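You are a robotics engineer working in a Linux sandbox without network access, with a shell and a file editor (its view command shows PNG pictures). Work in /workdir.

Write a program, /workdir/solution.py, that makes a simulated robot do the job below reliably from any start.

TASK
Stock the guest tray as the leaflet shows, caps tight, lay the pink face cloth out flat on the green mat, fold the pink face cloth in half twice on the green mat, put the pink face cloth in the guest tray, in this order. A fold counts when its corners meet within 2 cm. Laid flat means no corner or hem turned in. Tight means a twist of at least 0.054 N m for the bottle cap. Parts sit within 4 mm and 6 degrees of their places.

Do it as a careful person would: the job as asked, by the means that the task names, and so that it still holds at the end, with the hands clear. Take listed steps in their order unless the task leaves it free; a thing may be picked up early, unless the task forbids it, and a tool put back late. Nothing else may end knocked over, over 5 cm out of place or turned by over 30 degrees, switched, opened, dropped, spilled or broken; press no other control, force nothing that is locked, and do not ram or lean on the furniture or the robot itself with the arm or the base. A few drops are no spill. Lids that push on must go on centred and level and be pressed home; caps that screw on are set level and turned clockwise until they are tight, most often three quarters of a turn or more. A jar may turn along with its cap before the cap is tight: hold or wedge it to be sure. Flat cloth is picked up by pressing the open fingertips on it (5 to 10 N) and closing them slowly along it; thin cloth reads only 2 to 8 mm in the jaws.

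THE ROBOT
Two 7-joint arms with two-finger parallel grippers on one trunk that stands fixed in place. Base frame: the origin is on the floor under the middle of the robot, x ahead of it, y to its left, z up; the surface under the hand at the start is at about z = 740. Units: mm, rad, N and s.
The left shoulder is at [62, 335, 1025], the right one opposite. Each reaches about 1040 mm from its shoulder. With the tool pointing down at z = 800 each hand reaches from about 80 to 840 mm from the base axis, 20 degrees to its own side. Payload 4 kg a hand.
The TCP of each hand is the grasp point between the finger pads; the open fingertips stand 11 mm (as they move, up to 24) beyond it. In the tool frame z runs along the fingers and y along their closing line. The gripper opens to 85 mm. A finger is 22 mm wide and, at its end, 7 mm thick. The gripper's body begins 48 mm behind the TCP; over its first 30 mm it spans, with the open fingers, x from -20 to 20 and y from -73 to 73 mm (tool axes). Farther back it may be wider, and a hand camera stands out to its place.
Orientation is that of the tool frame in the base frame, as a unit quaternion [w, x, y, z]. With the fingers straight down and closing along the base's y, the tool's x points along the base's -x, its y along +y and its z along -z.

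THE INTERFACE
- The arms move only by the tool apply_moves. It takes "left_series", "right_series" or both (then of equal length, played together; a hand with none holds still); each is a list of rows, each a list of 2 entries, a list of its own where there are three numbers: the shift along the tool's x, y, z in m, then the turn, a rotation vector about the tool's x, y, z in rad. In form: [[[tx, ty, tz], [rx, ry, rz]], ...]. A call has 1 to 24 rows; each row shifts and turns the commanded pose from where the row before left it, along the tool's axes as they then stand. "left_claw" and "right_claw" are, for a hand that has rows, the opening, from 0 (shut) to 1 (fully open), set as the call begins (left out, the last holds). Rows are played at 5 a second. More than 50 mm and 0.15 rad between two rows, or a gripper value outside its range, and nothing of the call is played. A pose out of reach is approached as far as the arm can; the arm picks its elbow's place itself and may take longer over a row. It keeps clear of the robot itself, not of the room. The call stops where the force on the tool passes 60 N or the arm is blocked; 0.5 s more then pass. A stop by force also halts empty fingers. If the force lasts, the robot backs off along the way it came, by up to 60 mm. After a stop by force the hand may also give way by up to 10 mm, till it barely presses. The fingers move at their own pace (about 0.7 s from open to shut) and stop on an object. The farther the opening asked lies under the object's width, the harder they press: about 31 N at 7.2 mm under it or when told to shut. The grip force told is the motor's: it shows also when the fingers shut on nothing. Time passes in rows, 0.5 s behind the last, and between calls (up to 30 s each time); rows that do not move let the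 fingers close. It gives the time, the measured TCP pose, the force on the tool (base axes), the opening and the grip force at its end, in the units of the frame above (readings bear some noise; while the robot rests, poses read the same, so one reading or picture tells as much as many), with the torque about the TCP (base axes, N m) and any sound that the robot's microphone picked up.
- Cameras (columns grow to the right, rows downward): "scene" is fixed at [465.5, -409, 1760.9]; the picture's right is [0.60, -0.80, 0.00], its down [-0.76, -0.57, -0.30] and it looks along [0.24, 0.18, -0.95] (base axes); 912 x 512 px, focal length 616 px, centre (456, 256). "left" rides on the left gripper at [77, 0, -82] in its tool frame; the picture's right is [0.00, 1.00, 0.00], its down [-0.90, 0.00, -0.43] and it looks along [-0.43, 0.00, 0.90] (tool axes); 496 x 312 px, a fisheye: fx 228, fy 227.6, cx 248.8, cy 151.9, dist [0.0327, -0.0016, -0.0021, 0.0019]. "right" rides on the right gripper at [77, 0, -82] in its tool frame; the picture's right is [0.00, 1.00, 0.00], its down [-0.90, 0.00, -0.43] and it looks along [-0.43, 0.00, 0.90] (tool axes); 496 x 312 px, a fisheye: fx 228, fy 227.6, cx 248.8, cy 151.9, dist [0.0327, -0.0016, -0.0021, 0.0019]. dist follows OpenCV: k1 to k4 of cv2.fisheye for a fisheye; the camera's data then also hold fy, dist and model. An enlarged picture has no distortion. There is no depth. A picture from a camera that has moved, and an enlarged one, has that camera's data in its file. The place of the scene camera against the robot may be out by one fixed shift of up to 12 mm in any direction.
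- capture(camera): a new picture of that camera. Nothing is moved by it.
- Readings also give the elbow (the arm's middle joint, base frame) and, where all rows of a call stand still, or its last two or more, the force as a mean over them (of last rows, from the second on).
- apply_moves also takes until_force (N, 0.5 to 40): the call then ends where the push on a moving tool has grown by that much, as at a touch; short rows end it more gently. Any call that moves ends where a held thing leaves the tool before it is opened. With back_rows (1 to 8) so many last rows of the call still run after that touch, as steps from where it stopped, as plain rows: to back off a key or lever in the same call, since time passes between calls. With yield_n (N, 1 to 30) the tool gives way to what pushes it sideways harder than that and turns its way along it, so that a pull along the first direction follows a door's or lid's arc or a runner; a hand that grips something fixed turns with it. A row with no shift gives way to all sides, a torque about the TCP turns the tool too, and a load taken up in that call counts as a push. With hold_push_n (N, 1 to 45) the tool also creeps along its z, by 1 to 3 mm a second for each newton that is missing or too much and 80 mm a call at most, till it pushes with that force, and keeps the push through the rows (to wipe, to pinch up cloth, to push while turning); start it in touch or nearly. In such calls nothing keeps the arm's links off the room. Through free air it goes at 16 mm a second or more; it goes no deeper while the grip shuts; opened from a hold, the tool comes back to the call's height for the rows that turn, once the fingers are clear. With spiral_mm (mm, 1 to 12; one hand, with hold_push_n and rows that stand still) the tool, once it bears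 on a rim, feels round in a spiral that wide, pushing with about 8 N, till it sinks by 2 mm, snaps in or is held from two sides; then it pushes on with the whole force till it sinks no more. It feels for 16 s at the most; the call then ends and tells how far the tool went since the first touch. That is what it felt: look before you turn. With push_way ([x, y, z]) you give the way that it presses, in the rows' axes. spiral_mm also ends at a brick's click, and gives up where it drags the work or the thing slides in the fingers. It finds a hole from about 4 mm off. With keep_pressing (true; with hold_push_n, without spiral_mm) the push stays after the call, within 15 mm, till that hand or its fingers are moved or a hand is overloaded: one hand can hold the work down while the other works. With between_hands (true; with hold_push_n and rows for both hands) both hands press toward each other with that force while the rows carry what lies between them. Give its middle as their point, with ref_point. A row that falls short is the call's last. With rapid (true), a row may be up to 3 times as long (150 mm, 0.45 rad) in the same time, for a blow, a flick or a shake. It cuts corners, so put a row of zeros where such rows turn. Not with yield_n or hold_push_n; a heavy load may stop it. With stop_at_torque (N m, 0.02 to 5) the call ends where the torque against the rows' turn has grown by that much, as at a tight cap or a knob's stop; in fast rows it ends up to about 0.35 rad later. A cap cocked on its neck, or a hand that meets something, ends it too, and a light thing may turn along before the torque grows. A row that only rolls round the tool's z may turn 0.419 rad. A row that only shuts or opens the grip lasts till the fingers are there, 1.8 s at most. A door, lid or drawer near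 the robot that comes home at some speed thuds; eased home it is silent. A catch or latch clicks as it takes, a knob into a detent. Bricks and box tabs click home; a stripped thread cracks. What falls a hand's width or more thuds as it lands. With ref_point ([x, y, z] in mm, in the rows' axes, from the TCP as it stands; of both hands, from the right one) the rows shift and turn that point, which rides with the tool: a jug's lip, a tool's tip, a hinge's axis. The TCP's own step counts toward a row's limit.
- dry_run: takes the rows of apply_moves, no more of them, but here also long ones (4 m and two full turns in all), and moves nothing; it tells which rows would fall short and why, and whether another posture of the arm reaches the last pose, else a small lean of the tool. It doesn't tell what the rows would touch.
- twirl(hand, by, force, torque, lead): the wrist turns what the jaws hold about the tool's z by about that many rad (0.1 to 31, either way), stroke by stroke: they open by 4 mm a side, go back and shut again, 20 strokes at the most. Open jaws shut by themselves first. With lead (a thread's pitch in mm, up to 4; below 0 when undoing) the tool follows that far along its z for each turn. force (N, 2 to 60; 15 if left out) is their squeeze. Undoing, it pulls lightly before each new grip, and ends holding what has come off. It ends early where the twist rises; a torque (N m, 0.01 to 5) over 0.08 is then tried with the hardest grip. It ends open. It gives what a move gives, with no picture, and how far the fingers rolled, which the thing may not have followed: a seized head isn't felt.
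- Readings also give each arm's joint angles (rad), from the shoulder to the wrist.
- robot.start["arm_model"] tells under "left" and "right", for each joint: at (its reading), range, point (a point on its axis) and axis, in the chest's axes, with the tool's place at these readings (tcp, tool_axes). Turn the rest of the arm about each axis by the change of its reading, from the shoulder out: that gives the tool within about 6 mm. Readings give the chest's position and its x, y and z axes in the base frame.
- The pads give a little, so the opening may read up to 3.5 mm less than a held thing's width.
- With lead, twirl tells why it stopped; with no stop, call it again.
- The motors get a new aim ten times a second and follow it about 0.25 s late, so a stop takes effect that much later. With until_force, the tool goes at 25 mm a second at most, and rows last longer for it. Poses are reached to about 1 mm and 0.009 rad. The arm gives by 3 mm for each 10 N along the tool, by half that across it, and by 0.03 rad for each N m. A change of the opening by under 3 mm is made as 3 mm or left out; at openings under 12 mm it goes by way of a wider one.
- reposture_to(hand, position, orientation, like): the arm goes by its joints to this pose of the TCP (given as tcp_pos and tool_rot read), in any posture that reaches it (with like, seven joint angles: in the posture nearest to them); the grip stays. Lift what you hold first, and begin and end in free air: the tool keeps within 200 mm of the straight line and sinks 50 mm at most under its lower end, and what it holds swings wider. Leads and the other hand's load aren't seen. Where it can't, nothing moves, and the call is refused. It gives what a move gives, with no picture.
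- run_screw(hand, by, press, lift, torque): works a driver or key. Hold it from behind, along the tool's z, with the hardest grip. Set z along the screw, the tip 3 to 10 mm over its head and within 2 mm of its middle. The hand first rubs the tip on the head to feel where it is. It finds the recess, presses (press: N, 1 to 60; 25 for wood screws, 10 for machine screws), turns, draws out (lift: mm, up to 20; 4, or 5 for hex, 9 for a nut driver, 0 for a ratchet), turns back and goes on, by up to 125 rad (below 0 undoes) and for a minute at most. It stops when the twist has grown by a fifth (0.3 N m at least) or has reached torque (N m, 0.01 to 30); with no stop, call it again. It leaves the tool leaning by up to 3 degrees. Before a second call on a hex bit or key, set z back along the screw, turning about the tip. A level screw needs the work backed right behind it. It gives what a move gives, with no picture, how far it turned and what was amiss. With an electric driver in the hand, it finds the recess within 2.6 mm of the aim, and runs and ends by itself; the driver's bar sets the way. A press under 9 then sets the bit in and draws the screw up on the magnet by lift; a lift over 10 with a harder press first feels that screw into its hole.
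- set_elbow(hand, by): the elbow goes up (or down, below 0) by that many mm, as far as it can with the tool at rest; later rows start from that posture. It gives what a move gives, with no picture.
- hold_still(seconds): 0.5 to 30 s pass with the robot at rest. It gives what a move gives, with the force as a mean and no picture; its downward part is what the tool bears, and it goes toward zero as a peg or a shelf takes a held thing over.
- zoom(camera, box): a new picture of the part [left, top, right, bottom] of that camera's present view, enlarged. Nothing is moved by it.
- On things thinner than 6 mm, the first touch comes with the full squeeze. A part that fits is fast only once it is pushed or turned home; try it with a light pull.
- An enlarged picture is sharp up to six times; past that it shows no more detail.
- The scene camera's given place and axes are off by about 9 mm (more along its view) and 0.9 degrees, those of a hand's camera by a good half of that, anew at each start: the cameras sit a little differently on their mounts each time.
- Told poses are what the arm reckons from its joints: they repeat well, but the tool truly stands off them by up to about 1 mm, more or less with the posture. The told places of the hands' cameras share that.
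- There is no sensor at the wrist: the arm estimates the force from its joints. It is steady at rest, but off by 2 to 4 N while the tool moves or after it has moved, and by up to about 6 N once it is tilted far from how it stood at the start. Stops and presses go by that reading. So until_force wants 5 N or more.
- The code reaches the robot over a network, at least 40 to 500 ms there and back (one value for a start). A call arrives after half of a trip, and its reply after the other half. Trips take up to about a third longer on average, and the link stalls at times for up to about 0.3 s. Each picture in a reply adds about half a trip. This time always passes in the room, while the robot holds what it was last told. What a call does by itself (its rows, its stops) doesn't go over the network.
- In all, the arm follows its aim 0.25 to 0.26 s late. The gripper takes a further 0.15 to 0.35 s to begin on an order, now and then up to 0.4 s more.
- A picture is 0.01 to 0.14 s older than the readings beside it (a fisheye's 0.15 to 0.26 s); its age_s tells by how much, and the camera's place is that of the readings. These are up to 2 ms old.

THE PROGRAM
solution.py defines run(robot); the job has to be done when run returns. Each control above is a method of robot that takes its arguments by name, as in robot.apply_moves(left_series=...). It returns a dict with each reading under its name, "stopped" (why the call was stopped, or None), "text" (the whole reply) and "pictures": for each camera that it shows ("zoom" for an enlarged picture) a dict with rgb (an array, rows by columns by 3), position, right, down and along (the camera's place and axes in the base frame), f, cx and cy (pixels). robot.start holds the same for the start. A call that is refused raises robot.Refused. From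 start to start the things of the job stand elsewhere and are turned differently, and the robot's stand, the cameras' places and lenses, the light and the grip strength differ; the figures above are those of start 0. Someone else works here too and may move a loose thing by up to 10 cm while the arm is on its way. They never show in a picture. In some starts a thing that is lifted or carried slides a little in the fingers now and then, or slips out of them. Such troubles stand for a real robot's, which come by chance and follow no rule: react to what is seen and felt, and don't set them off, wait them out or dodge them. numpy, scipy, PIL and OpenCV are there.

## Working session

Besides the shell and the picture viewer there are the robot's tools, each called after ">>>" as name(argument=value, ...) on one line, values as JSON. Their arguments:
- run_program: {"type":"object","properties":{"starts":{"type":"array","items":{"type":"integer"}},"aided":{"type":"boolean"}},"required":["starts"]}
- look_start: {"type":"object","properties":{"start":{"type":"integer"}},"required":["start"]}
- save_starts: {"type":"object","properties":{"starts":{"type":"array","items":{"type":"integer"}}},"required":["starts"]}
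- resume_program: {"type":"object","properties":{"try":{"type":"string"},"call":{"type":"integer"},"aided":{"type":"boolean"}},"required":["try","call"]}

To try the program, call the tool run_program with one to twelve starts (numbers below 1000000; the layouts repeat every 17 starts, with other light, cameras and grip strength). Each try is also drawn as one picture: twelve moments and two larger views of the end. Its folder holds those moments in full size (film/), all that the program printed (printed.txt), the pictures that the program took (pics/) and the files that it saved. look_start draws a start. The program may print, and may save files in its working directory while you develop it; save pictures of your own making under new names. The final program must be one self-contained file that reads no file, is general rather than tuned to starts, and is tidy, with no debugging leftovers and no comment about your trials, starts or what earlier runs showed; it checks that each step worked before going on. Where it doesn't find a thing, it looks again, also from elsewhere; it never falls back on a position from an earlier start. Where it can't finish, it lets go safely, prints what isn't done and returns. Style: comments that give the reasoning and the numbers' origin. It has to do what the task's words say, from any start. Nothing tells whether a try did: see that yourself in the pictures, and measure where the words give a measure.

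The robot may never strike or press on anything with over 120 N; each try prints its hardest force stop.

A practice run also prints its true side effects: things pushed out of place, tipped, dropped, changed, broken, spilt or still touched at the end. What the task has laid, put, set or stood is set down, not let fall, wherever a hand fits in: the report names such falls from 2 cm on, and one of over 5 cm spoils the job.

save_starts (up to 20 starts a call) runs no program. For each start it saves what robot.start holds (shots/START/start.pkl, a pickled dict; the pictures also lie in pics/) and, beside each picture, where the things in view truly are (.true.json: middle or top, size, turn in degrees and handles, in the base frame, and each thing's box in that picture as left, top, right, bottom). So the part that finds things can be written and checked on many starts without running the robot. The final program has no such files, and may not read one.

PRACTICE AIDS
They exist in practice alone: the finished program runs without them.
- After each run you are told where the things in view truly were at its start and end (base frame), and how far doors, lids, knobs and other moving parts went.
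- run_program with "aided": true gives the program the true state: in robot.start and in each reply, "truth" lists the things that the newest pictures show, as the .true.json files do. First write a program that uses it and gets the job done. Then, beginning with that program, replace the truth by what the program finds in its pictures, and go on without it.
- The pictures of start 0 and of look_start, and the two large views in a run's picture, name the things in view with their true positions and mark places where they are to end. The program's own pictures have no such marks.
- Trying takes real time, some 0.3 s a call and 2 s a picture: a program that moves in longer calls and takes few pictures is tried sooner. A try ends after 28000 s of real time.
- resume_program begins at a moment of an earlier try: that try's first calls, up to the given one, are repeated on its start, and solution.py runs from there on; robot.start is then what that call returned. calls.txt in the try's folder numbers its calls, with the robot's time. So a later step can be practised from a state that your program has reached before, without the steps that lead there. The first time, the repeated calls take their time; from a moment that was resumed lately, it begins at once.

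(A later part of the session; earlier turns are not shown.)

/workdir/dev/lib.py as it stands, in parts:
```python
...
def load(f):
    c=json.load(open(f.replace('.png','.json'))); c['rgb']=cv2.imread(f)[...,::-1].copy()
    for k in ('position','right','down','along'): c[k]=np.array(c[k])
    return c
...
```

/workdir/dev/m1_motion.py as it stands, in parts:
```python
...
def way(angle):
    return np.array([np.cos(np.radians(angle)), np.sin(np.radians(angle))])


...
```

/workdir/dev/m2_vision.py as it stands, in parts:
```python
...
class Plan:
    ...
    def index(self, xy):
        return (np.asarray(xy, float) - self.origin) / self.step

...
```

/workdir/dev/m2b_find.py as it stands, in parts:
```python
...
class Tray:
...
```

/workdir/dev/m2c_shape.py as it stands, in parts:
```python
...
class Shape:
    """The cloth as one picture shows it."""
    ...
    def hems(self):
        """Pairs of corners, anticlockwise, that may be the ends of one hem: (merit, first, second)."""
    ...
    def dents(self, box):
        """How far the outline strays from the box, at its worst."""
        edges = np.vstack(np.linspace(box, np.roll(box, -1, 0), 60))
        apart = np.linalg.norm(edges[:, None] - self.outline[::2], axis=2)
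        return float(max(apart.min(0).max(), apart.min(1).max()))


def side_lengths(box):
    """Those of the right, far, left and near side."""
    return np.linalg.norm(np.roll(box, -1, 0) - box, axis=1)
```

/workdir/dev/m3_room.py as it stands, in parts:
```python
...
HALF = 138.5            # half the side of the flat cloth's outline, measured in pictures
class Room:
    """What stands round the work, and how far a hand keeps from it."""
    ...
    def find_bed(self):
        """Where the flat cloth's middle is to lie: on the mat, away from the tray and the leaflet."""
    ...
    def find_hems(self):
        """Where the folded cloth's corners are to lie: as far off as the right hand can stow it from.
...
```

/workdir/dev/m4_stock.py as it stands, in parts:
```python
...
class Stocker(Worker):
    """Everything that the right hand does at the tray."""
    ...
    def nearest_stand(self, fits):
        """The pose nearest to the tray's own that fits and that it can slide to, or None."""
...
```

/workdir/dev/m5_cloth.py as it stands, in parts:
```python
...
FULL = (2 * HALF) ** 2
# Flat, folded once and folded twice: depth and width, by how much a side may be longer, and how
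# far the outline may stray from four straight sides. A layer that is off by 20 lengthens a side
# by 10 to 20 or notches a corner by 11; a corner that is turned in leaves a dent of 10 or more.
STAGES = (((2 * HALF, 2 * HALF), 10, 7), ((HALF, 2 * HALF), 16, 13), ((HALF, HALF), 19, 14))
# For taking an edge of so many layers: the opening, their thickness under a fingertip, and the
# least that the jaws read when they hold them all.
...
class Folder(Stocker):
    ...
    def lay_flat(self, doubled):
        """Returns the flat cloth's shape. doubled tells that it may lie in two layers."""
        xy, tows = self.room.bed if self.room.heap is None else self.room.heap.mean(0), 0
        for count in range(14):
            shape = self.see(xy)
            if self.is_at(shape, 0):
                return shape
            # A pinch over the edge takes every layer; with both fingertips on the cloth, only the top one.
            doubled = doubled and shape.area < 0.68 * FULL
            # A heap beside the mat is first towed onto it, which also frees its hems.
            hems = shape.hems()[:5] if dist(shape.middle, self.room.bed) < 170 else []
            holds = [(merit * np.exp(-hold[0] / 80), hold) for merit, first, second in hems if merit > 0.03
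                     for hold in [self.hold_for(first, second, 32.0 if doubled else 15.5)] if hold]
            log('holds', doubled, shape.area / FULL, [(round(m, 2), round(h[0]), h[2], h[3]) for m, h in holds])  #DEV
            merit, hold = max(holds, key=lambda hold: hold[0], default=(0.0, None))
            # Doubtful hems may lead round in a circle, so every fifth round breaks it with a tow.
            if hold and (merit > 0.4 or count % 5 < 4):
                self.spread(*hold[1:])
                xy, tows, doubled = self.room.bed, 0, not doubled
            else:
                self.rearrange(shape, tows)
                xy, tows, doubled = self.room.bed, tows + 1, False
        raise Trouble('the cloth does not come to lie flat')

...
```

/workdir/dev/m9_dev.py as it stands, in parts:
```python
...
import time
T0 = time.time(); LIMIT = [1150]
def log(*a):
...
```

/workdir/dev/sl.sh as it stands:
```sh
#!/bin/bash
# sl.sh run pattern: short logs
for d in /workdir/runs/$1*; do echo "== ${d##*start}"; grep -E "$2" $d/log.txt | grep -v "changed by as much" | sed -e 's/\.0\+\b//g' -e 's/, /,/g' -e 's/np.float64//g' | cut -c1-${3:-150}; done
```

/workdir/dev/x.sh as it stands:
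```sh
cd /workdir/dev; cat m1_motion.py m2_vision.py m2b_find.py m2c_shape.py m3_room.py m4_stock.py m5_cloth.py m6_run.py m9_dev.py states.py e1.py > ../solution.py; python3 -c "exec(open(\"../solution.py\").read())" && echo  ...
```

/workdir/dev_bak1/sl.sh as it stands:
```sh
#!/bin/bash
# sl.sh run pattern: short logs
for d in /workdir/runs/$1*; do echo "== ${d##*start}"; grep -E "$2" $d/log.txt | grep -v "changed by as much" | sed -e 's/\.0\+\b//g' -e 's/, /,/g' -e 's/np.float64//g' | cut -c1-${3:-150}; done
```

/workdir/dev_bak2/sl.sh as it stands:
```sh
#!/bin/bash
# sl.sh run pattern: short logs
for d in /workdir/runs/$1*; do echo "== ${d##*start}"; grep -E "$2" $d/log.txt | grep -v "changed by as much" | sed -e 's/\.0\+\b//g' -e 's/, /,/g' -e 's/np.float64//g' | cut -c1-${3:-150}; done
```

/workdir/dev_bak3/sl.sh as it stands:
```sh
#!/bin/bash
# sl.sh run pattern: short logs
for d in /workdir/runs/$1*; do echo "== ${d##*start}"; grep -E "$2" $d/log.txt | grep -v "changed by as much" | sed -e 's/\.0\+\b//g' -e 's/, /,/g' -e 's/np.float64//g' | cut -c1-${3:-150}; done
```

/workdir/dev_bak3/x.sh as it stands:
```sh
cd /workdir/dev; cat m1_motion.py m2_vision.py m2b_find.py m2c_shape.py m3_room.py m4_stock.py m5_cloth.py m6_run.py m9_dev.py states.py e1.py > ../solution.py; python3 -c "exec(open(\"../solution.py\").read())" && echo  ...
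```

```bash
cd /workdir; cat > /tmp/f2.py <<'E'
import glob,pickle,sys,numpy as np
src=''.join(open('/workdir/dev/'+f).read() for f in ('m1_motion.py','m2_vision.py','m2b_find.py','m2c_shape.py'))
exec(src); HALF=138.5
rows=[]
for f,z,o,c,place in pickle.load(open('/tmp/ds.pkl','rb')):
    if z<750: continue
    s=Shape(None,o)
    if not 0.85<s.area/(HALF*HALF)<1.35: continue
    box=s.box(0)
    over=side_lengths(box)-HALF
    d=np.linalg.norm(c[:,None,:2]-c[:,:2],axis=2).max()
    d3=np.linalg.norm(c[:,None]-c,axis=2).max()
    r=cv2.minAreaRect(s.outline.astype(np.float32))[1]
    rows.append((d,f[14:36],z,d3,over.min(),over.max(),s.dents(box),s.area/HALF**2,max(r)-HALF,min(r)-HALF))
for r in sorted(rows): print('%4.0f %s z%d d3 %3.0f over %5.1f %5.1f dent %4.1f area %.2f rect %.1f %.1f'%r)
E
python3 /tmp/f2.py
```

```text
   8 049_start255/k009.pkl z752 d3  21 over  -1.4   4.2 dent  4.0 area 1.00 rect 4.4 2.5
  10 040_start232/k013.pkl z752 d3  22 over  -2.6   6.0 dent  5.5 area 1.01 rect 4.4 4.2
  10 053_start259/k009.pkl z752 d3  23 over  -4.5   5.8 dent  3.9 area 1.00 rect 5.1 4.0
  10 032_start216/k008.pkl z752 d3  23 over  -3.2   5.2 dent  5.2 area 1.01 rect 4.4 3.5
  10 053_start266/k009.pkl z752 d3  23 over  -2.3   4.3 dent  3.4 area 1.00 rect 4.2 2.3
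  10 053_start259/k010.pkl z752 d3  25 over  -1.4   2.6 dent  8.1 area 1.00 rect 5.4 3.4
  11 046_start244/k008.pkl z752 d3  22 over   1.3   9.6 dent  5.8 area 1.04 rect 8.5 3.5
  12 041_start219/k008.pkl z752 d3  24 over  -1.4   7.6 dent  5.7 area 1.02 rect 6.5 1.8
  12 049_start257/k010.pkl z752 d3  22 over  -2.0  12.1 dent  4.7 area 1.04 rect 10.9 4.8
  12 040_start231/k008.pkl z752 d3  24 over  -2.7   3.3 dent  4.8 area 0.99 rect 3.8 2.9
  13 041_start237/k008.pkl z752 d3  24 over  -1.2   7.3 dent  6.2 area 1.04 rect 6.6 5.4
  13 049_start253/k009.pkl z752 d3  24 over  -3.2   3.4 dent  4.6 area 1.00 rect 4.7 3.1
  13 053_start266/k010.pkl z752 d3  23 over  -2.2   0.9 dent  4.4 area 0.99 rect 2.9 2.5
  13 040_start233/k008.pkl z752 d3  22 over  -2.2   8.1 dent  6.6 area 1.03 rect 7.5 5.7
  13 040_start234/k008.pkl z752 d3  21 over  -4.0   4.4 dent  4.2 area 0.99 rect 4.2 1.3
  13 032_start104/k021.pkl z752 d3  23 over  -1.7   7.1 dent  3.6 area 1.02 rect 6.4 2.6
  13 032_start210/k017.pkl z752 d3  23 over  -2.4   7.2 dent  3.3 area 1.04 rect 5.9 5.1
  13 044_start238/k009.pkl z752 d3  20 over -12.3   4.3 dent  7.4 area 0.96 rect 5.1 1.9
  13 053_start266/k011.pkl z752 d3  22 over  -2.3   1.3 dent  4.2 area 0.99 rect 2.5 2.5
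  13 042_start219/k006.pkl z752 d3  27 over  -3.0   2.2 dent  6.3 area 0.98 rect 3.8 2.3
  13 048_start252/k008.pkl z752 d3  27 over  -0.5   5.1 dent  4.1 area 1.03 rect 6.1 4.5
  14 051_start257/k005.pkl z752 d3  23 over  -0.7   7.9 dent  5.3 area 1.03 rect 8.3 2.8
  14 046_start241/k008.pkl z752 d3  23 over  -0.9   9.8 dent  6.3 area 1.03 rect 7.5 2.4
  14 049_start255/k010.pkl z752 d3  22 over  -4.2   6.1 dent  7.8 area 1.02 rect 6.5 3.5
  14 051_start257/k007.pkl z752 d3  22 over  -0.7   6.7 dent  4.5 area 1.02 rect 7.9 3.4
  15 046_start242/k014.pkl z752 d3  26 over  -0.3  10.2 dent  5.8 area 1.06 rect 8.4 5.8
  15 046_start242/k022.pkl z752 d3  20 over  -0.8   9.9 dent  4.0 area 1.05 rect 7.5 4.5
  15 044_start240/k011.pkl z752 d3  23 over   1.4   8.9 dent 10.4 area 1.06 rect 8.5 8.5
  16 047_start246/k008.pkl z752 d3  25 over   1.3   3.6 dent  3.2 area 1.04 rect 5.8 4.4
  16 053_start259/k011.pkl z752 d3  23 over  -1.3   2.4 dent  5.6 area 1.00 rect 3.8 3.5
  16 044_start239/k010.pkl z752 d3  25 over  -2.3  12.3 dent  7.3 area 1.07 rect 12.6 7.9
  16 035_start216/k001.pkl z757 d3  25 over  -3.8   0.7 dent  4.3 area 0.99 rect 3.6 0.6
  16 036_start216/k001.pkl z757 d3  33 over  -8.7   3.9 dent  8.2 area 0.97 rect 6.0 0.8
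  16 045_start219/k007.pkl z752 d3  24 over  -4.4   4.1 dent  7.5 area 0.98 rect 4.8 2.1
  17 049_start254/k009.pkl z752 d3  28 over  -4.2   6.8 dent  5.1 area 1.00 rect 4.2 3.3
  17 032_start216/k009.pkl z757 d3  23 over  -5.0   4.2 dent  8.2 area 0.98 rect 6.9 2.8
  17 044_start240/k012.pkl z752 d3  25 over -18.7   6.3 dent  8.8 area 0.94 rect 5.7 3.8
  17 041_start235/k010.pkl z752 d3  24 over  -0.5   9.5 dent 11.0 area 1.07 rect 8.5 7.5
  17 044_start239/k011.pkl z752 d3  20 over  -5.8   4.9 dent  6.9 area 1.02 rect 8.0 3.1
  17 039_start229/k009.pkl z752 d3  26 over   0.0  13.4 dent 11.8 area 1.07 rect 13.0 8.6
  18 032_start104/k009.pkl z752 d3  21 over  -4.5   9.1 dent  6.0 area 1.01 rect 8.4 2.3
  18 047_start248/k010.pkl z752 d3  27 over   0.1   3.1 dent  6.4 area 1.02 rect 4.3 4.3
  18 038_start216/k001.pkl z757 d3  26 over  -3.0   2.3 dent  7.5 area 1.00 rect 4.4 3.3
  18 046_start242/k008.pkl z752 d3  22 over  -0.2  11.4 dent  7.4 area 1.07 rect 11.1 6.2
  18 046_start243/k009.pkl z757 d3  23 over -17.0  11.5 dent 12.3 area 0.93 rect 7.9 7.1
  18 044_start238/k010.pkl z752 d3  21 over -29.2   4.7 dent 10.6 area 0.89 rect 7.4 -1.6
  18 044_start239/k012.pkl z752 d3  20 over  -4.9   6.2 dent  9.0 area 1.01 rect 6.4 4.9
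  18 047_start247/k008.pkl z752 d3  29 over  -1.0   8.5 dent  9.7 area 1.03 rect 6.5 4.5
  19 048_start250/k008.pkl z752 d3  22 over   2.7  11.8 dent  4.4 area 1.07 rect 10.9 4.9
  20 049_start254/k010.pkl z752 d3  30 over  -1.5   2.1 dent  5.4 area 1.00 rect 4.6 2.4
  20 046_start244/k009.pkl z757 d3  36 over -10.8  12.1 dent 12.8 area 0.97 rect 9.3 7.8
  20 047_start247/k009.pkl z752 d3  22 over  -1.3   8.5 dent  8.6 area 1.03 rect 7.9 4.3
  20 046_start243/k008.pkl z752 d3  23 over  -5.7  12.1 dent 10.9 area 1.04 rect 10.9 5.6
  20 043_start237/k006.pkl z752 d3  26 over  -3.5   2.2 dent  6.7 area 0.99 rect 10.4 0.2
  20 034_start216/k001.pkl z757 d3  31 over  -4.7   4.7 dent  6.5 area 0.98 rect 4.2 0.6
  20 044_start238/k008.pkl z752 d3  25 over  -8.4  12.3 dent 13.0 area 1.04 rect 9.5 7.5
  21 048_start251/k008.pkl z752 d3  22 over   0.3  12.0 dent 11.0 area 1.06 rect 10.7 6.0
  21 039_start229/k008.pkl z752 d3  26 over  -1.9  16.4 dent 15.5 area 1.08 rect 15.3 10.8
  21 047_start248/k009.pkl z752 d3  28 over   1.3   3.4 dent  6.2 area 1.03 rect 4.5 3.5
  21 049_start255/k011.pkl z752 d3  25 over  -5.8  12.5 dent 13.1 area 1.03 rect 13.1 3.9
  21 053_start260/k010.pkl z752 d3  31 over  -2.9   5.6 dent 16.8 area 1.00 rect 8.5 2.5
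  21 039_start227/k009.pkl z752 d3  28 over  -0.5  13.5 dent 12.6 area 1.05 rect 12.6 8.9
  21 047_start245/k009.pkl z752 d3  29 over  -3.1   4.9 dent  7.6 area 1.00 rect 4.8 3.0
  22 039_start230/k009.pkl z752 d3  24 over   1.8  12.1 dent 15.7 area 1.06 rect 14.1 8.6
  22 041_start236/k009.pkl z752 d3  26 over   1.3   7.3 dent  9.0 area 1.05 rect 8.1 6.5
  22 047_start248/k008.pkl z752 d3  31 over  -1.9   4.2 dent  5.8 area 1.02 rect 5.3 4.4
  22 040_start234/k009.pkl z752 d3  27 over  -3.9   2.6 dent 10.5 area 1.00 rect 6.7 1.7
  22 041_start219/k009.pkl z752 d3  28 over  -1.7   4.8 dent  4.6 area 1.01 rect 6.6 2.7
  23 032_start104/k022.pkl z757 d3  24 over  -2.2   3.7 dent 11.8 area 1.00 rect 8.0 1.7
  23 032_start104/k023.pkl z752 d3  24 over   0.0   5.2 dent 11.8 area 1.03 rect 10.2 3.7
  23 040_start231/k009.pkl z752 d3  28 over  -1.7   4.4 dent  7.3 area 1.01 rect 6.8 2.1
  23 040_start233/k009.pkl z752 d3  28 over   0.0   7.1 dent 10.3 area 1.03 rect 9.3 3.8
  23 049_start253/k010.pkl z752 d3  29 over  -3.0  13.8 dent 12.7 area 1.03 rect 15.4 2.1
  24 047_start245/k008.pkl z752 d3  31 over  -2.5   4.6 dent  8.0 area 1.01 rect 5.4 4.0
  24 047_start245/k010.pkl z752 d3  29 over  -2.0   4.8 dent  6.7 area 1.02 rect 6.7 3.4
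  24 053_start260/k009.pkl z752 d3  31 over  -3.8   7.3 dent  8.0 area 1.02 rect 7.1 5.0
  25 039_start230/k008.pkl z752 d3  29 over  -3.3  12.0 dent 11.0 area 1.06 rect 12.3 10.1
  25 048_start249/k009.pkl z752 d3  26 over  -0.1  13.9 dent  6.2 area 1.05 rect 11.7 3.0
  25 037_start216/k001.pkl z757 d3  27 over  -2.4   3.7 dent 11.9 area 1.01 rect 6.3 3.4
  25 041_start237/k009.pkl z752 d3  31 over  -3.7   8.3 dent  8.6 area 1.03 rect 8.3 4.6
  26 048_start249/k012.pkl z752 d3  29 over  -0.2  21.9 dent 17.0 area 1.10 rect 20.5 10.1
  27 049_start257/k012.pkl z752 d3  33 over  -5.3  16.9 dent 17.5 area 1.05 rect 17.4 9.4
  27 046_start242/k015.pkl z757 d3  27 over -29.5  21.5 dent 15.0 area 1.00 rect 21.0 7.1
  28 032_start104/k010.pkl z757 d3  28 over -12.0   2.4 dent  9.7 area 0.94 rect 5.4 -1.1
  28 032_start104/k011.pkl z752 d3  28 over -10.5   5.6 dent  9.9 area 0.97 rect 7.5 1.0
  28 046_start241/k009.pkl z757 d3  33 over  -9.9   8.2 dent  8.9 area 0.98 rect 9.6 6.1
  29 039_start227/k008.pkl z752 d3  31 over  -2.2  18.5 dent 12.8 area 1.07 rect 16.1 9.8
  29 048_start249/k010.pkl z752 d3  29 over  -4.0  14.6 dent 16.3 area 1.06 rect 13.5 9.3
  29 048_start249/k011.pkl z752 d3  29 over  -4.1  15.1 dent 16.1 area 1.06 rect 13.7 8.9
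  30 047_start247/k010.pkl z752 d3  31 over  -4.4  14.0 dent 19.3 area 1.05 rect 13.9 9.2
  30 049_start257/k011.pkl z752 d3  32 over  -5.1  22.6 dent 20.4 area 1.08 rect 21.4 9.6
  31 033_start216/k001.pkl z757 d3  31 over -17.2  17.6 dent  7.3 area 1.01 rect 15.8 0.1
  31 039_start228/k009.pkl z752 d3  37 over  -4.0  16.3 dent 24.6 area 1.04 rect 15.9 6.0
  31 041_start236/k010.pkl z752 d3  31 over   0.7  10.1 dent 10.7 area 1.06 rect 10.5 7.5
  31 049_start253/k011.pkl z752 d3  35 over  -3.0  22.3 dent 20.4 area 1.06 rect 21.8 3.7
  31 047_start246/k010.pkl z752 d3  31 over   2.9   5.4 dent  7.5 area 1.05 rect 6.4 5.9
  32 053_start260/k011.pkl z752 d3  32 over  -5.7   7.1 dent 14.9 area 0.97 rect 6.9 1.7
  32 039_start228/k008.pkl z752 d3  37 over  -4.1  20.0 dent 13.5 area 1.06 rect 17.6 7.9
  33 032_start104/k036.pkl z757 d3  36 over  -7.3   2.0 dent 12.3 area 0.95 rect 4.2 3.5
  33 032_start104/k037.pkl z752 d3  36 over  -5.6   4.1 dent 13.7 area 0.97 rect 6.0 4.0
  35 047_start246/k009.pkl z752 d3  35 over   1.9  10.3 dent 12.1 area 1.06 rect 12.6 6.3
  35 048_start252/k009.pkl z752 d3  37 over   1.6   6.4 dent  7.9 area 1.04 rect 7.7 6.6
  35 048_start252/k010.pkl z752 d3  37 over   1.3   6.5 dent  7.9 area 1.04 rect 7.5 6.5
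  35 048_start252/k011.pkl z752 d3  37 over   1.9   7.0 dent  7.3 area 1.05 rect 8.5 6.5
  36 032_start104/k035.pkl z752 d3  42 over  -0.5   7.9 dent  5.5 area 1.03 rect 7.4 3.3
  38 048_start251/k009.pkl z752 d3  40 over   1.4   9.4 dent 12.9 area 1.07 rect 9.6 9.2
  39 048_start250/k009.pkl z752 d3  45 over   3.3  14.2 dent 11.9 area 1.10 rect 14.2 9.5
  40 048_start251/k010.pkl z752 d3  46 over   0.8  13.8 dent 15.4 area 1.08 rect 13.4 9.5
  40 048_start250/k010.pkl z752 d3  46 over   3.6  19.5 dent 16.8 area 1.11 rect 18.4 11.2
  43 049_start254/k011.pkl z752 d3  48 over  -6.5  22.4 dent 21.9 area 1.04 rect 20.7 3.9
  50 048_start250/k011.pkl z752 d3  51 over   5.4  13.7 dent 16.1 area 1.10 rect 15.8 11.0
  52 048_start251/k011.pkl z752 d3  54 over  -0.7  13.4 dent 17.8 area 1.08 rect 13.4 11.5
  54 041_start235/k011.pkl z752 d3  56 over  -3.0  12.6 dent 14.2 area 1.04 rect 9.9 3.6
  64 032_start210/k018.pkl z757 d3  64 over  -8.2   6.1 dent 10.3 area 0.97 rect 4.8 2.3
 110 046_start242/k009.pkl z757 d3 110 over -30.6  64.9 dent 14.0 area 1.19 rect 57.0 1.0
 143 052_start257/k007.pkl z752 d3 148 over  -2.5   3.1 dent 30.7 area 0.91 rect 13.9 11.1
 158 052_start257/k005.pkl z752 d3 159 over -33.4  18.0 dent 28.6 area 0.92 rect 23.7 3.0
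```

```bash
cd /workdir; python3 /tmp/f1.py | sort -k1,1 | awk '{print}' | tail -45; ls /tmp/*.py; ls shots | tr '\n' ' '
```

```text
032_start104 L [0 2] R [-1  4] dL -2.8 dR -1.5 w 4.0 l 3.4 r 1.4 dent 3.6 | max 4
032_start104 L [4 2] R [16  4] dL -0.9 dR -0.2 w 1.9 l -0.6 r -1.3 dent 3.4 | max 17
032_start104 L [6 4] R [3 2] dL -0.3 dR -0.3 w 5.2 l 1.4 r 2.4 dent 5.1 | max 7
032_start210 L [ 5 -1] R [1 3] dL 3.5 dR 2.3 w 1.6 l -4.5 r 0.2 dent 3.2 | max 5
032_start216 L [-1  0] R [0 3] dL -2.1 dR -0.4 w 1.2 l -1.2 r 2.3 dent 2.6 | max 3
039_start227 L [ 0 10] R [6 2] dL 1.4 dR 3.2 w 5.4 l 0.7 r 2.3 dent 2.5 | max 10
039_start228 L [0 5] R [16  5] dL 2.4 dR 1.9 w -0.4 l -3.6 r 1.9 dent 4.2 | max 17
039_start229 L [4 6] R [4 1] dL 2.9 dR 3.5 w 7.5 l -0.2 r 3.5 dent 4.3 | max 7
039_start230 L [-3 10] R [4 4] dL 0.4 dR 3.5 w 6.9 l 3.1 r 3.2 dent 3.0 | max 10
040_start231 L [-2  6] R [1 7] dL -5.0 dR -4.0 w 6.4 l 6.7 r -2.4 dent 5.9 | max 7
040_start232 L [-4  7] R [ 1 10] dL -6.0 dR -5.7 w 5.7 l 3.3 r -3.1 dent 7.5 | max 10
040_start233 L [-9 10] R [3 9] dL -2.1 dR -2.5 w 11.4 l 7.1 r -2.5 dent 9.9 | max 14
040_start234 L [-5  9] R [6 8] dL -4.7 dR -1.8 w 6.1 l 7.4 r -3.2 dent 6.5 | max 10
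041_start219 L [-8  8] R [ 2 10] dL -4.2 dR -0.5 w 8.2 l 7.1 r -1.2 dent 5.9 | max 11
041_start235 L [-7  6] R [-6  7] dL 1.2 dR -0.6 w 4.3 l -0.5 r 2.3 dent 3.3 | max 9
041_start236 L [-16   8] R [-4 11] dL -0.4 dR -1.4 w 9.2 l 4.1 r -0.9 dent 13.3 | max 17
041_start237 L [-3  9] R [-2  8] dL -2.2 dR 1.3 w 5.6 l 2.4 r 2.2 dent 3.1 | max 9
044_start238 L [-3  4] R [-5  2] dL -2.2 dR -1.5 w -0.0 l -0.7 r 1.4 dent 3.5 | max 5
044_start239 L [3 4] R [-1  2] dL 2.7 dR -0.4 w 1.0 l -1.0 r 1.0 dent 3.4 | max 5
044_start240 L [ 6 -1] R [ 1 -1] dL 0.1 dR 0.8 w 5.6 l -0.7 r 1.7 dent 2.7 | max 6
046_start241 L [-2  9] R [1 8] dL -1.2 dR 1.0 w 3.3 l 2.5 r 2.4 dent 3.1 | max 9
046_start242 L [-4  3] R [-4  3] dL -0.5 dR -0.1 w 7.5 l -0.8 r -1.0 dent 4.5 | max 5
046_start242 L [1 5] R [2 3] dL 0.1 dR 2.5 w 2.6 l 1.6 r 6.2 dent 3.9 | max 5
046_start242 L [2 3] R [3 1] dL 2.5 dR 2.6 w 6.6 l 2.5 r 2.1 dent 2.7 | max 4
046_start243 L [-4  3] R [-2  1] dL -2.7 dR -2.9 w 1.1 l -1.7 r 0.6 dent 3.8 | max 5
046_start244 L [-4  8] R [0 9] dL -1.9 dR 2.0 w 7.5 l 5.7 r 2.5 dent 3.0 | max 9
047_start245 L [-11  13] R [14 21] dL 0.8 dR 3.9 w 12.0 l 4.1 r -2.9 dent 10.2 | max 25
047_start246 L [-13  11] R [ 1 14] dL -2.2 dR -1.3 w 12.0 l 6.3 r 0.4 dent 10.5 | max 17
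047_start247 L [13 -2] R [-2  6] dL 1.6 dR -0.8 w -0.9 l -0.5 r 4.3 dent 4.2 | max 13
047_start248 L [-9 15] R [10 15] dL -0.5 dR 3.3 w 14.8 l 8.2 r -1.8 dent 7.6 | max 18
048_start249 L [-1  9] R [9 7] dL -1.2 dR 1.0 w 9.1 l 4.5 r 2.4 dent 4.2 | max 11
048_start250 L [-4  9] R [4 6] dL 0.1 dR 2.7 w 8.0 l 3.9 r 3.4 dent 2.7 | max 10
048_start251 L [-5  9] R [ 0 12] dL -0.5 dR -1.1 w 5.5 l 3.3 r 2.2 dent 3.6 | max 12
048_start252 L [-6 13] R [ 3 12] dL 1.2 dR 4.9 w 10.1 l 4.3 r 3.2 dent 4.0 | max 14
049_start253 L [-6 10] R [ 6 12] dL -3.7 dR 2.2 w 10.4 l 4.9 r -0.0 dent 6.6 | max 14
049_start254 L [-1 12] R [13 10] dL -1.4 dR 2.5 w 7.8 l 4.4 r -0.1 dent 6.1 | max 16
049_start255 L [-1  3] R [2 7] dL -3.7 dR 0.0 w -0.1 l -0.0 r 2.4 dent 3.2 | max 7
049_start257 L [-3  7] R [6 5] dL -2.0 dR 3.4 w 8.6 l 4.2 r 2.2 dent 3.1 | max 8
053_start259 L [-3  8] R [4 9] dL -2.7 dR 2.4 w 8.2 l 4.4 r 1.3 dent 4.4 | max 10
053_start260 L [11 14] R [23 15] dL 0.6 dR 6.9 w 9.1 l 6.2 r 0.6 dent 11.4 | max 28
053_start266 L [-2  7] R [3 7] dL -3.0 dR 0.7 w 7.4 l 4.6 r 0.9 dent 3.3 | max 8
/tmp/ds.py
/tmp/f1.py
/tmp/f2.py
/tmp/h.py
/tmp/t.py
/tmp/t1.py
/tmp/t2.py
/tmp/t3.py
/tmp/v.py
0 1 10 11 12 13 14 15 16 2 3 4 5 6 7 8 9 
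```

```bash
cd /workdir; python3 - <<'E'
import re
s=open('dev/m5_cloth.py').read()
old=s[s.index("# Flat, folded once and folded twice"):s.index("# For taking an edge")]
new='''# Flat, folded once and folded twice: depth and width, by how much a side may be longer, and how
# far the outline may stray from four straight sides. A layer that is off by the 20 allowed makes
# a side 10 to 20 longer or notches a corner by 10; a corner that is turned in dents it by as much.
STAGES = (((2 * HALF, 2 * HALF), 10, 7), ((HALF, 2 * HALF), 13, 9), ((HALF, HALF), 12, 9.5))
'''
s=s.replace(old,new)
s=s.replace("if merit > 0.03","if merit > 0.015")
open('dev/m5_cloth.py','w').write(s)
E
cat shots/0/pics/*scene*.true.json | head -c 2500; ls shots/0 shots/0/pics; cat /tmp/t3.py | head -40
```

```text
{"time_s": 0.0, "things": [{"name": "guest tray", "centre": [530.0, -300.0, 750.0], "size": [260.0, 186.0, 20.0], "yaw": 70.0, "tilt": 0, "foot_top_z": [740.0, 760.0], "box": [326, 270, 508, 454]}, {"name": "little shampoo bottle", "centre": [514.0, -206.0, 780.0], "size": [30.0, 30.0, 70.0], "yaw": 70.0, "tilt": 0, "foot_top_z": [745.0, 815.0], "box": [351, 324, 375, 348]}, {"name": "little lotion bottle", "centre": [481.0, -299.0, 780.0], "size": [30.0, 30.0, 70.0], "yaw": 70.0, "tilt": 0, "foot_top_z": [745.0, 815.0], "box": [384, 377, 406, 400]}, {"name": "round soap", "centre": [595.0, -240.0, 757.0], "size": [44.0, 44.0, 24.0], "yaw": 70.0, "tilt": 0, "foot_top_z": [745.0, 769.0], "box": [398, 297, 425, 326]}, {"name": "bottle cap", "centre": [539.0, -273.0, 753.0], "size": [23.0, 23.0, 17.0], "yaw": 70.0, "tilt": 0, "foot_top_z": [745.0, 762.0], "box": [399, 343, 414, 359]}, {"name": "bottle cap", "centre": [570.0, -335.0, 753.0], "size": [23.0, 23.0, 17.0], "yaw": 70.0, "tilt": 0, "foot_top_z":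 [745.0, 762.0], "box": [441, 351, 456, 367]}, {"name": "pink face cloth", "centre": [792.0, -425.0, 761.0], "corners": [[892.0, -370.0, 744.0], [751.0, -328.0, 766.0], [773.0, -565.0, 743.0], [825.0, -546.0, 745.0]], "top_z": 798.0, "own_corners": [[814.0, -353.0, 744.0], [739.0, -418.0, 743.0], [773.0, -565.0, 743.0], [892.0, -370.0, 744.0]], "lies_open": 0.33, "box": [510, 224, 647, 347]}, {"name": "green mat", "top": [640.0, -115.0, 740.0], "size": [330.0, 360.0], "yaw": -90.0}, {"name": "guest tray inside", "top": [541.0, -268.0, 745.0], "size": [178.0, 172.0], "yaw": 70.0}, {"name": "yellow t-shirt", "centre": [624.0, 154.0, 763.0], "corners": [[729.0, 148.0, 742.0], [583.0, 268.0, 745.0], [526.0, 78.0, 754.0], [680.0, 55.0, 763.0]], "top_z": 800.0, "own_corners": [[535.0, 135.0, 742.0], [605.0, 76.0, 755.0], [679.0, 67.0, 751.0], [589.0, 256.0, 741.0]], "lies_open": 0.24, "neck": [731.0, 122.0, 754.0], "box": [187, 122, 310, 233]}]}shots/0:
pics
start.pkl

shots/0/pics:
000_left.json
000_left.png
000_left.true.json
000_right.json
000_right.png
000_right.true.json
000_scene.json
000_scene.png
000_scene.true.json
import sys,time; sys.path.insert(0,'/workdir/dev')
from lib import *
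exec(src('m1_motion.py','m2_vision.py','m2b_find.py','m3_room.py','m4_stock.py'))
for s in range(17):
    allt=[]
    for cam in ('scene','left','right'): allt+=json.load(open(f'/workdir/shots/{s}/pics/000_{cam}.true.json'))['things']
    g=lambda n:([t for t in allt if t['name']==n]+[{}])[0]
    t,m,c=g('guest tray'),g('green mat'),g('pink face cloth'); mm=np.array((m.get('top') or m.get('centre'))[:2])
    w=Stocker.__new__(Stocker); w.room=r=Room()
    r.tray=Tray(t['centre'][:2],t['yaw']); r.wall=(way(-90),477-mm[1]); r.brink=(way(180),436-mm[0])
    r.mat=[(way(a),way(a)@mm+o) for a,o in ((0,180),(90,165),(180,180),(270,165))]
    r.heap=np.array(c['centre'][:2])+way(np.arange(0,360,2)).T*(75,120); r.bed_now=mm+(12,10)
    out=[]; t0=time.time()
    for f in (w.fits_stocking,w.fits_folding):
        if f(r.tray): out.append('-'); continue
        n=w.nearest_stand(lambda t:f(t,8.))
        out.append(None if n is None else ((n.middle-r.tray.middle).tolist(),n.yaw-r.tray.yaw)); r.tray=n or r.tray
    print(s,out,round(time.time()-t0,1))
```

```bash
cd /workdir; cat > /tmp/t4.py <<'E'
import sys,time; sys.path.insert(0,'/workdir/dev')
from lib import *
exec(src('m1_motion.py','m2_vision.py','m2b_find.py','m2c_shape.py','m3_room.py','m4_stock.py'))
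for s in range(17):
    allt=[]
    for cam in ('scene','left','right'): allt+=json.load(open(f'/workdir/shots/{s}/pics/000_{cam}.true.json'))['things']
    g=lambda n:([t for t in allt if t['name']==n]+[{}])[0]
    t,m,c=g('guest tray'),g('green mat'),g('pink face cloth'); mm=np.array((m.get('top') or m.get('centre'))[:2])
    w=Stocker.__new__(Stocker); w.room=r=Room()
    r.tray=Tray(t['centre'][:2],t['yaw']); r.wall=(way(-90),477-mm[1]); r.brink=(way(180),436-mm[0])
    r.mat=[(way(a),way(a)@mm+o) for a,o in ((0,180),(90,165),(180,180),(270,165))]
    r.heap=np.array(c['centre'][:2])+way(np.arange(0,360,2)).T*(75,120); r.bed=r.find_bed(); r.hems=r.find_hems()
    out=[]; t0=time.time()
    for f in (w.fits_stocking,w.fits_folding):
        if f(r.tray): out.append('-'); continue
        n=w.nearest_stand(lambda t:f(t,8.))
        out.append(None if n is None else ((n.middle-r.tray.middle).tolist(),n.yaw-r.tray.yaw)); r.tray=n or r.tray
    print(s,mm,t['centre'][:2],t['yaw'],c['centre'][:2],'slide',round(r.bed[0]+HALF-r.hems[0]),out,round(time.time()-t0,1))
E
python3 /tmp/t4.py
```

```text
0 [ 640. -115.] [530.0, -300.0] 70.0 [792.0, -425.0] slide 135 ['-', ([0.0, -130.0], 8.0)] 0.6
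1 [ 640. -115.] [461.0, -379.0] -162.0 [770.0, -436.0] slide 135 ['-', ([0.0, 0.0], -16.0)] 0.0
2 [ 690. -165.] [545.0, -383.0] 69.0 [850.0, -446.0] slide 165 ['-', ([0.0, -100.0], 8.0)] 0.4
3 [ 640. -115.] [508.0, -359.0] -54.0 [772.0, -415.0] slide 135 ['-', ([-120.0, -80.0], 24.0)] 0.7
4 [ 640. -115.] [453.0, -431.0] -165.0 [808.0, -403.0] slide 135 ['-', '-'] 0.0
5 [ 640. -165.] [552.0, -374.0] -89.0 [756.0, -453.0] slide 115 ['-', ([0.0, -120.0], 0.0)] 0.3
6 [ 640. -115.] [454.0, -337.0] 139.0 [787.0, -401.0] slide 135 ['-', ([-30.0, -60.0], 24.0)] 0.3
7 [ 640. -165.] [532.0, -358.0] 97.0 [756.0, -453.0] slide 115 ['-', ([0.0, -120.0], 0.0)] 0.3
8 [ 640. -115.] [483.0, -411.0] -170.0 [725.0, -435.0] slide 135 ['-', '-'] 0.0
9 [ 640. -115.] [541.0, -324.0] -171.0 [789.0, -379.0] slide 135 ['-', ([0.0, -70.0], 0.0)] 0.1
10 [ 640. -115.] [485.0, -407.0] 104.0 [806.0, -405.0] slide 135 [([0.0, 50.0], 0.0), ([0.0, -80.0], 0.0)] 0.2
11 [ 690. -215.] [555.0, -536.0] 124.0 [838.0, -513.0] slide 150 [([0.0, 80.0], 0.0), ([0.0, -70.0], -24.0)] 0.3
12 [ 640. -115.] [495.0, -411.0] 33.0 [752.0, -358.0] slide 135 ['-', ([0.0, -20.0], 0.0)] 0.0
13 [ 640. -115.] [487.0, -390.0] 56.0 [771.0, -438.0] slide 135 ['-', ([0.0, -40.0], -24.0)] 0.1
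14 [ 640. -115.] [450.0, -359.0] 151.0 [819.0, -380.0] slide 135 ['-', ([0.0, -40.0], 16.0)] 0.1
15 [ 640. -215.] [482.0, -468.0] 98.0 [772.0, -533.0] slide 100 ['-', ([0.0, -60.0], 0.0)] 0.1
16 [ 640. -115.] [482.0, -415.0] -126.0 [748.0, -421.0] slide 135 ['-', ([0.0, -20.0], -24.0)] 0.0
```

```bash
cd /workdir; : > dev/e1.py; sed -i 's/LIMIT = \[1150\]/LIMIT = [1500]/' dev/m9_dev.py; bash dev/x.sh
```

```text
built
```

>>> run_program(starts=[272,274,275,283], aided=true)

```text
start 272: the program ran to its end; ended at 720 s after 472 calls; force stops 0; side effects: none; picture: runs/054_start272/film.png
truly, at the start (base frame, mm): guest tray middle [530.0, -300.0, 750.0], turned 70.0 degrees; little shampoo bottle middle [514.0, -206.0, 780.0], turned 70.0 degrees; little lotion bottle middle [481.0, -299.0, 780.0], turned 70.0 degrees; round soap middle [595.0, -240.0, 757.0], turned 70.0 degrees; bottle cap middle [539.0, -273.0, 753.0], turned 70.0 degrees; bottle cap middle [570.0, -335.0, 753.0], turned 70.0 degrees; pink face cloth middle [792.0, -425.0, 761.0], its own corners [[814.0, -353.0, 744.0], [739.0, -418.0, 743.0], [773.0, -565.0, 743.0], [892.0, -370.0, 744.0]], 33% lying open; green mat top [640.0, -115.0, 740.0], turned -90.0 degrees; guest tray inside top [541.0, -268.0, 745.0], turned 70.0 degrees; yellow t-shirt middle [624.0, 154.0, 763.0], its own corners (two of the hem, then the upper outer ends) [[535.0, 135.0, 742.0], [605.0, 76.0, 755.0], [679.0, 67.0, 751.0], [589.0, 256.0, 741.0]], the middle of its top edge [731.0, 122.0, 754.0], 24% lying open
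truly, at the end (base frame, mm): guest tray middle [532.0, -298.0, 750.0], turned 71.0 degrees; little shampoo bottle middle [446.0, -365.0, 780.0], turned 72.0 degrees; little lotion bottle middle [495.0, -382.0, 780.0], turned 73.0 degrees; round soap middle [551.0, -402.0, 757.0], turned 71.0 degrees; bottle cap middle [495.0, -382.0, 814.0], turned -108.0 degrees; bottle cap middle [446.0, -365.0, 814.0], turned -124.0 degrees; pink face cloth middle [540.0, -264.0, 761.0], its own corners [[617.0, -219.0, 757.0], [622.0, -229.0, 760.0], [619.0, -232.0, 779.0], [613.0, -228.0, 752.0]], 25% lying open; green mat top [640.0, -115.0, 740.0], turned -90.0 degrees; guest tray inside top [543.0, -266.0, 745.0], turned 71.0 degrees; folded blue t-shirt middle [611.0, 394.0, 770.0], turned -89.0 degrees; folded blue t-shirt middle [607.0, 387.0, 750.0], turned -91.0 degrees; yellow t-shirt middle [624.0, 154.0, 763.0], its own corners (two of the hem, then the upper outer ends) [[535.0, 135.0, 742.0], [605.0, 76.0, 755.0], [679.0, 67.0, 751.0], [589.0, 256.0, 741.0]], the middle of its top edge [731.0, 122.0, 754.0], 24% lying open
Done.

start 274: the program ran to its end; ended at 695 s after 405 calls; force stops 0; side effects: none; picture: runs/054_start274/film.png
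truly, at the start (base frame, mm): guest tray middle [545.0, -383.0, 750.0], turned 69.0 degrees; little shampoo bottle middle [531.0, -289.0, 780.0], turned 69.0 degrees; little lotion bottle middle [496.0, -382.0, 780.0], turned 69.0 degrees; round soap middle [611.0, -325.0, 757.0], turned 69.0 degrees; bottle cap middle [555.0, -357.0, 753.0], turned 69.0 degrees; bottle cap middle [584.0, -420.0, 753.0], turned 69.0 degrees; pink face cloth middle [850.0, -446.0, 763.0], its own corners [[855.0, -372.0, 745.0], [803.0, -455.0, 743.0], [880.0, -582.0, 743.0], [922.0, -366.0, 744.0]], 32% lying open; green mat top [690.0, -165.0, 740.0], turned -90.0 degrees; guest tray inside top [557.0, -352.0, 745.0], turned 69.0 degrees; yellow t-shirt middle [674.0, 104.0, 763.0], its own corners (two of the hem, then the upper outer ends) [[585.0, 85.0, 742.0], [655.0, 26.0, 755.0], [729.0, 17.0, 751.0], [639.0, 206.0, 741.0]], the middle of its top edge [781.0, 72.0, 754.0], 24% lying open
truly, at the end (base frame, mm): guest tray middle [546.0, -482.0, 750.0], turned 77.0 degrees; little shampoo bottle middle [468.0, -558.0, 780.0], turned 77.0 degrees; little lotion bottle middle [518.0, -570.0, 780.0], turned 79.0 degrees; round soap middle [575.0, -583.0, 757.0], turned 77.0 degrees; bottle cap middle [518.0, -570.0, 814.0], turned -102.0 degrees; bottle cap middle [468.0, -558.0, 814.0], turned -103.0 degrees; pink face cloth middle [356.0, 259.0, 755.0], its own corners [[489.0, 177.0, 743.0], [358.0, 323.0, 748.0], [287.0, 401.0, 743.0], [438.0, 218.0, 762.0]], 35% lying open; green mat top [690.0, -165.0, 740.0], turned -90.0 degrees; guest tray inside top [553.0, -450.0, 745.0], turned 77.0 degrees; folded blue t-shirt middle [661.0, 344.0, 770.0], turned -89.0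 degrees; folded blue t-shirt middle [657.0, 337.0, 750.0], turned -91.0 degrees
Stopped: the right hand did not get through (out of reach). Not done: laying the cloth flat, folding the cloth, putting the cloth in the tray.

start 275: the program ran to its end; ended at 511 s after 348 calls; force stops 0; side effects: none; picture: runs/054_start275/film.png
truly, at the start (base frame, mm): guest tray middle [508.0, -359.0, 750.0], turned -54.0 degrees; little shampoo bottle middle [593.0, -400.0, 780.0], turned -54.0 degrees; little lotion bottle middle [536.0, -319.0, 780.0], turned -54.0 degrees; round soap middle [520.0, -446.0, 757.0], turned -54.0 degrees; bottle cap middle [524.0, -382.0, 753.0], turned -54.0 degrees; bottle cap middle [455.0, -372.0, 753.0], turned -54.0 degrees; pink face cloth middle [772.0, -415.0, 762.0], its own corners [[813.0, -356.0, 746.0], [723.0, -398.0, 743.0], [730.0, -549.0, 743.0], [871.0, -377.0, 744.0]], 32% lying open; green mat top [640.0, -115.0, 740.0], turned -90.0 degrees; guest tray inside top [527.0, -386.0, 745.0], turned -54.0 degrees; yellow t-shirt middle [624.0, 155.0, 763.0], its own corners (two of the hem, then the upper outer ends) [[535.0, 135.0, 742.0], [605.0, 76.0, 755.0], [679.0, 67.0, 751.0], [589.0, 256.0, 741.0]], the middle of its top edge [731.0, 122.0, 754.0], 24% lying open
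truly, at the end (base frame, mm): guest tray middle [509.0, -359.0, 750.0], turned -55.0 degrees; little shampoo bottle middle [505.0, -248.0, 780.0], turned -54.0 degrees; little lotion bottle middle [463.0, -278.0, 780.0], turned -55.0 degrees; round soap middle [414.0, -312.0, 757.0], turned -54.0 degrees; bottle cap middle [463.0, -278.0, 814.0], turned 125.0 degrees; bottle cap middle [505.0, -248.0, 814.0], turned 126.0 degrees; pink face cloth middle [772.0, -415.0, 762.0], its own corners [[813.0, -356.0, 746.0], [723.0, -398.0, 743.0], [730.0, -549.0, 743.0], [871.0, -377.0, 744.0]], 32% lying open; green mat top [640.0, -115.0, 740.0], turned -90.0 degrees; guest tray inside top [529.0, -386.0, 745.0], turned -55.0 degrees; folded blue t-shirt middle [611.0, 394.0, 770.0], turned -89.0 degrees; folded blue t-shirt middle [607.0, 387.0, 750.0], turned -91.0 degrees; yellow t-shirt middle [624.0, 155.0, 763.0], its own corners (two of the hem, then the upper outer ends) [[535.0, 135.0, 742.0], [605.0, 76.0, 755.0], [679.0, 67.0, 751.0], [589.0, 256.0, 741.0]], the middle of its top edge [731.0, 122.0, 754.0], 24% lying open
Stopped: the tray could not be moved out of the way. Not done: laying the cloth flat, folding the cloth, putting the cloth in the tray.

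start 283: the program ran to its end; ended at 1228 s after 611 calls; force stops 0; side effects: none; picture: runs/054_start283/film.png
truly, at the start (base frame, mm): guest tray middle [555.0, -536.0, 750.0], turned 124.0 degrees; little shampoo bottle middle [470.0, -494.0, 780.0], turned 124.0 degrees; little lotion bottle middle [526.0, -575.0, 780.0], turned 124.0 degrees; round soap middle [545.0, -448.0, 757.0], turned 124.0 degrees; bottle cap middle [539.0, -513.0, 753.0], turned 124.0 degrees; bottle cap middle [608.0, -524.0, 753.0], turned 124.0 degrees; pink face cloth middle [838.0, -513.0, 762.0], its own corners [[885.0, -456.0, 745.0], [790.0, -488.0, 743.0], [785.0, -643.0, 743.0], [941.0, -484.0, 744.0]], 33% lying open; green mat top [690.0, -215.0, 740.0], turned -90.0 degrees; guest tray inside top [536.0, -508.0, 745.0], turned 124.0 degrees; yellow t-shirt middle [674.0, 55.0, 763.0], its own corners (two of the hem, then the upper outer ends) [[585.0, 35.0, 742.0], [655.0, -24.0, 755.0], [729.0, -33.0, 751.0], [639.0, 156.0, 741.0]], the middle of its top edge [781.0, 22.0, 754.0], 24% lying open
truly, at the end (base frame, mm): guest tray middle [554.0, -533.0, 750.0], turned 124.0 degrees; little shampoo bottle middle [555.0, -642.0, 780.0], turned 124.0 degrees; little lotion bottle middle [599.0, -614.0, 780.0], turned 124.0 degrees; round soap middle [648.0, -581.0, 757.0], turned 124.0 degrees; bottle cap middle [555.0, -642.0, 814.0], turned -61.0 degrees; bottle cap middle [599.0, -614.0, 814.0], turned -56.0 degrees; pink face cloth middle [539.0, -509.0, 761.0], its own corners [[522.0, -597.0, 749.0], [521.0, -594.0, 756.0], [524.0, -595.0, 770.0], [512.0, -583.0, 748.0]], 25% lying open; green mat top [690.0, -215.0, 740.0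], turned -90.0 degrees; guest tray inside top [535.0, -505.0, 745.0], turned 124.0 degrees; folded blue t-shirt middle [661.0, 294.0, 770.0], turned -89.0 degrees; folded blue t-shirt middle [657.0, 287.0, 750.0], turned -91.0 degrees
Done.
```

```bash
cd /workdir; bash dev/sl.sh 054 '^X|pinch|neat|stowed|^holds|^tow|lacks|MARK|held|amiss|^stow|slide|^tray|!' 130 | grep -v "^tray" | head -230
```

```text
== 272
  ! 139.20 ['right hand out of reach,approached as far as the arm can: row 1']
slide [0,-130] 16
MARK flat 482.80
holds False 0.33 []
tow [869.6,-385] False
 pinch [('r',5.5,[746,145,18,-13])]
holds False 0.52 [((0.72),17,0,(0,0)),((0.13),41,0,(0,0)),((0.03),77,180,(0,1)),((0.02),57,180,(0,0))]
 pinch [('l',5.1,[745,-10,12,-3]),('r',4.4,[744,153,5,-3])]
 neat? 0 [-3.6,-4.6,-10.1,-1.1] 5.04
MARK stage0 561.40
 neat? 0 [-0.4,0.1,-1.8,-4.6] 3.92
MARK stage0 586.60
 pinch [('l',6.1,[743,-91,6,-12]),('r',4.4,[744,89,7,12])]
 neat? 1 [0.3,5.4,-4.1,-1.1] 3.21
MARK stage1 619.90
X F1 L [-1,9] R [5,9]
 pinch [('r',7.6,[744,-3,1,11])]
 neat? 2 [0.1,3.9,-3.3,-4] 2.95
MARK stage2 642.90
X 2 [[9,-1],[3,-1],[-2,-5]] z [3,9,15,26] spread 12
slide [1,135.2] -16
MARK stow 661.80
 pinch [('r',13.7,[749,89,-15,5])]
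stow [68,1,7] -90
 held 12.70
X 3 [[10,1],[2,9],[-2,7]] z [12,17,20,39] spread 13
 stowed? -7.95 [0.4,6.4]
 neat? 2 [-1.1,-1.2,-1.1,1.8] 7.32
amiss {'shampoo','lotion'}
amiss {'shampoo','lotion'}
amiss set()
== 274
  ! 42.10 ['right hand out of reach,approached as far as the arm can: row 1']
  ! 160.80 ['right hand out of reach,approached as far as the arm can: row 1']
slide [0,-100] 8
MARK flat 563.10
holds False 0.31 []
tow [887.2,-552.4] False
 pinch [('r',3.7,[747,-13,27,-6])]
holds False 0.29 [((0.12),51,180,(0,0)),((0.03),9,0,(0,0)),((0.01),62,180,(0,0)),((0.02),6,0,(0,0))]
 pinch [('l',3.2,[745,-114,-5,-11]),('r',4.8,[745,137,-8,9])]
  ! 665.40 ['right hand out of reach,approached as far as the arm can: row 22 (row 22: the arm would meet the other arm; short by 
  ! 666.40 ['right hand out of reach,approached as far as the arm can: row 1']
  ! 673.10 ['right hand out of reach,approached as far as the arm can: row 12 (row 12: the arm would meet the other arm; short by 
  ! 674.80 ['right hand out of reach,approached as far as the arm can: row 1']
  ! 681.40 ['right hand out of reach,approached as far as the arm can: row 12 (row 12: the arm would meet the other arm; short by 
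  ! 682.50 ['right hand out of reach,approached as far as the arm can: row 1']
  ! 689.20 ['right hand out of reach,approached as far as the arm can: row 12 (row 12: the arm would meet the other arm; short by 
  ! 690.30 ['right hand out of reach,approached as far as the arm can: row 1']
== 275
  ! 39 ['right hand out of reach,approached as far as the arm can: row 1']
== 283
  ! 41.40 ['right hand out of reach,approached as far as the arm can: row 1']
  ! 47.60 ['right hand out of reach,approached as far as the arm can: row 1']
slide [0,80] 0
  ! 164.60 ['the right tool went since the first touch: [-1.4,0.1,0]']
slide [0,-80] -16
MARK flat 705.70
holds False 0.33 []
tow [916.5,-492.4] False
 pinch [('r',9.5,[747,-21,28,-11])]
holds False 0.36 []
tow [755.6,-246.9] False
 pinch [('r',4,[749,-79,-0,0])]
holds False 0.34 [((0.03),35,0,(0,1)),((0.02),79,180,(0,1)),((0.01),52,180,(0,0))]
  ! 784.20 ['stopped in row 3 (right hand): the held thing left the tool; the commanded pose is now the measured one']
 pinch [('l',5.9,[747,-36,18,-13]),('r',0,[750,15,-9,-3])]
holds True 0.36 [((0.06),16,0,(0,0)),((0.03),46,0,(0,1)),((0.02),84,0,(0,0)),((0.01),73,180,(0,1))]
 pinch [('l',7.6,[747,-42,16,-15]),('r',5.6,[747,133,-14,15])]
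holds False 0.51 [((0.32),58,180,(0,0)),((0.05),79,180,(1,0)),((0.06),28,0,(0,0))]
tow [658.1,-196.3] False
 pinch [('r',3.6,[746,85,1,0])]
holds False 0.45 [((0.28),3,0,(0,0)),((0.26),5,0,(0,0)),((0.04),63,180,(0,0)),((0.02),80,180,(0,0)),((0.01),51,180,(0,0))]
 pinch [('l',5.9,[749,-62,10,-19]),('r',4.9,[745,99,-2,12])]
holds False 0.72 [((0.46),57,180,(0,0)),((0.08),13,0,(0,0)),((0.03),78,180,(1,0))]
 pinch [('l',4.3,[744,-40,10,-8]),('r',4.9,[744,132,0,1])]
holds False 0.98 [((0.94),5,0,(0,0)),((0.41),50,0,(0,0)),((0.3),76,0,(1,0)),((0.35),45,180,(0,0)),((0.04),68,180,(0,0))]
 pinch [('l',4.3,[748,-81,4,-24]),('r',4.3,[744,89,0,12])]
 neat? 0 [-1.2,-3.9,-6.1,2.2] 4.36
MARK stage0 1043.50
 neat? 0 [2.7,0.7,2.1,0.8] 4.60
MARK stage0 1072.50
 pinch [('l',5.9,[744,-90,6,-12]),('r',3.6,[744,90,6,12])]
 neat? 1 [-1.1,8,0.8,2] 6.01
MARK stage1 1115.90
X F1 L [1,9] R [7,13]
 pinch [('r',7.2,[746,-1,0,11])]
 neat? 2 [-1.9,5.7,3.2,-0.4] 4.16
MARK stage2 1144.80
X 2 [[8,1],[6,-4],[1,-11]] z [4,10,15,25] spread 14
slide [-1.9,3.4] 15.46
MARK stow 1166.40
 pinch [('r',12.8,[751,89,-15,2])]
stow [5,61,28,13] 90
 held 11.20
X 3 [[17,0],[14,-1],[17,-3]] z [8,9,16,30] spread 17
 stowed? -10.87 [-5.6,-4.4]
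 neat? 2 [6.3,4.3,0.5,-1.5] 7.25
amiss set()
```

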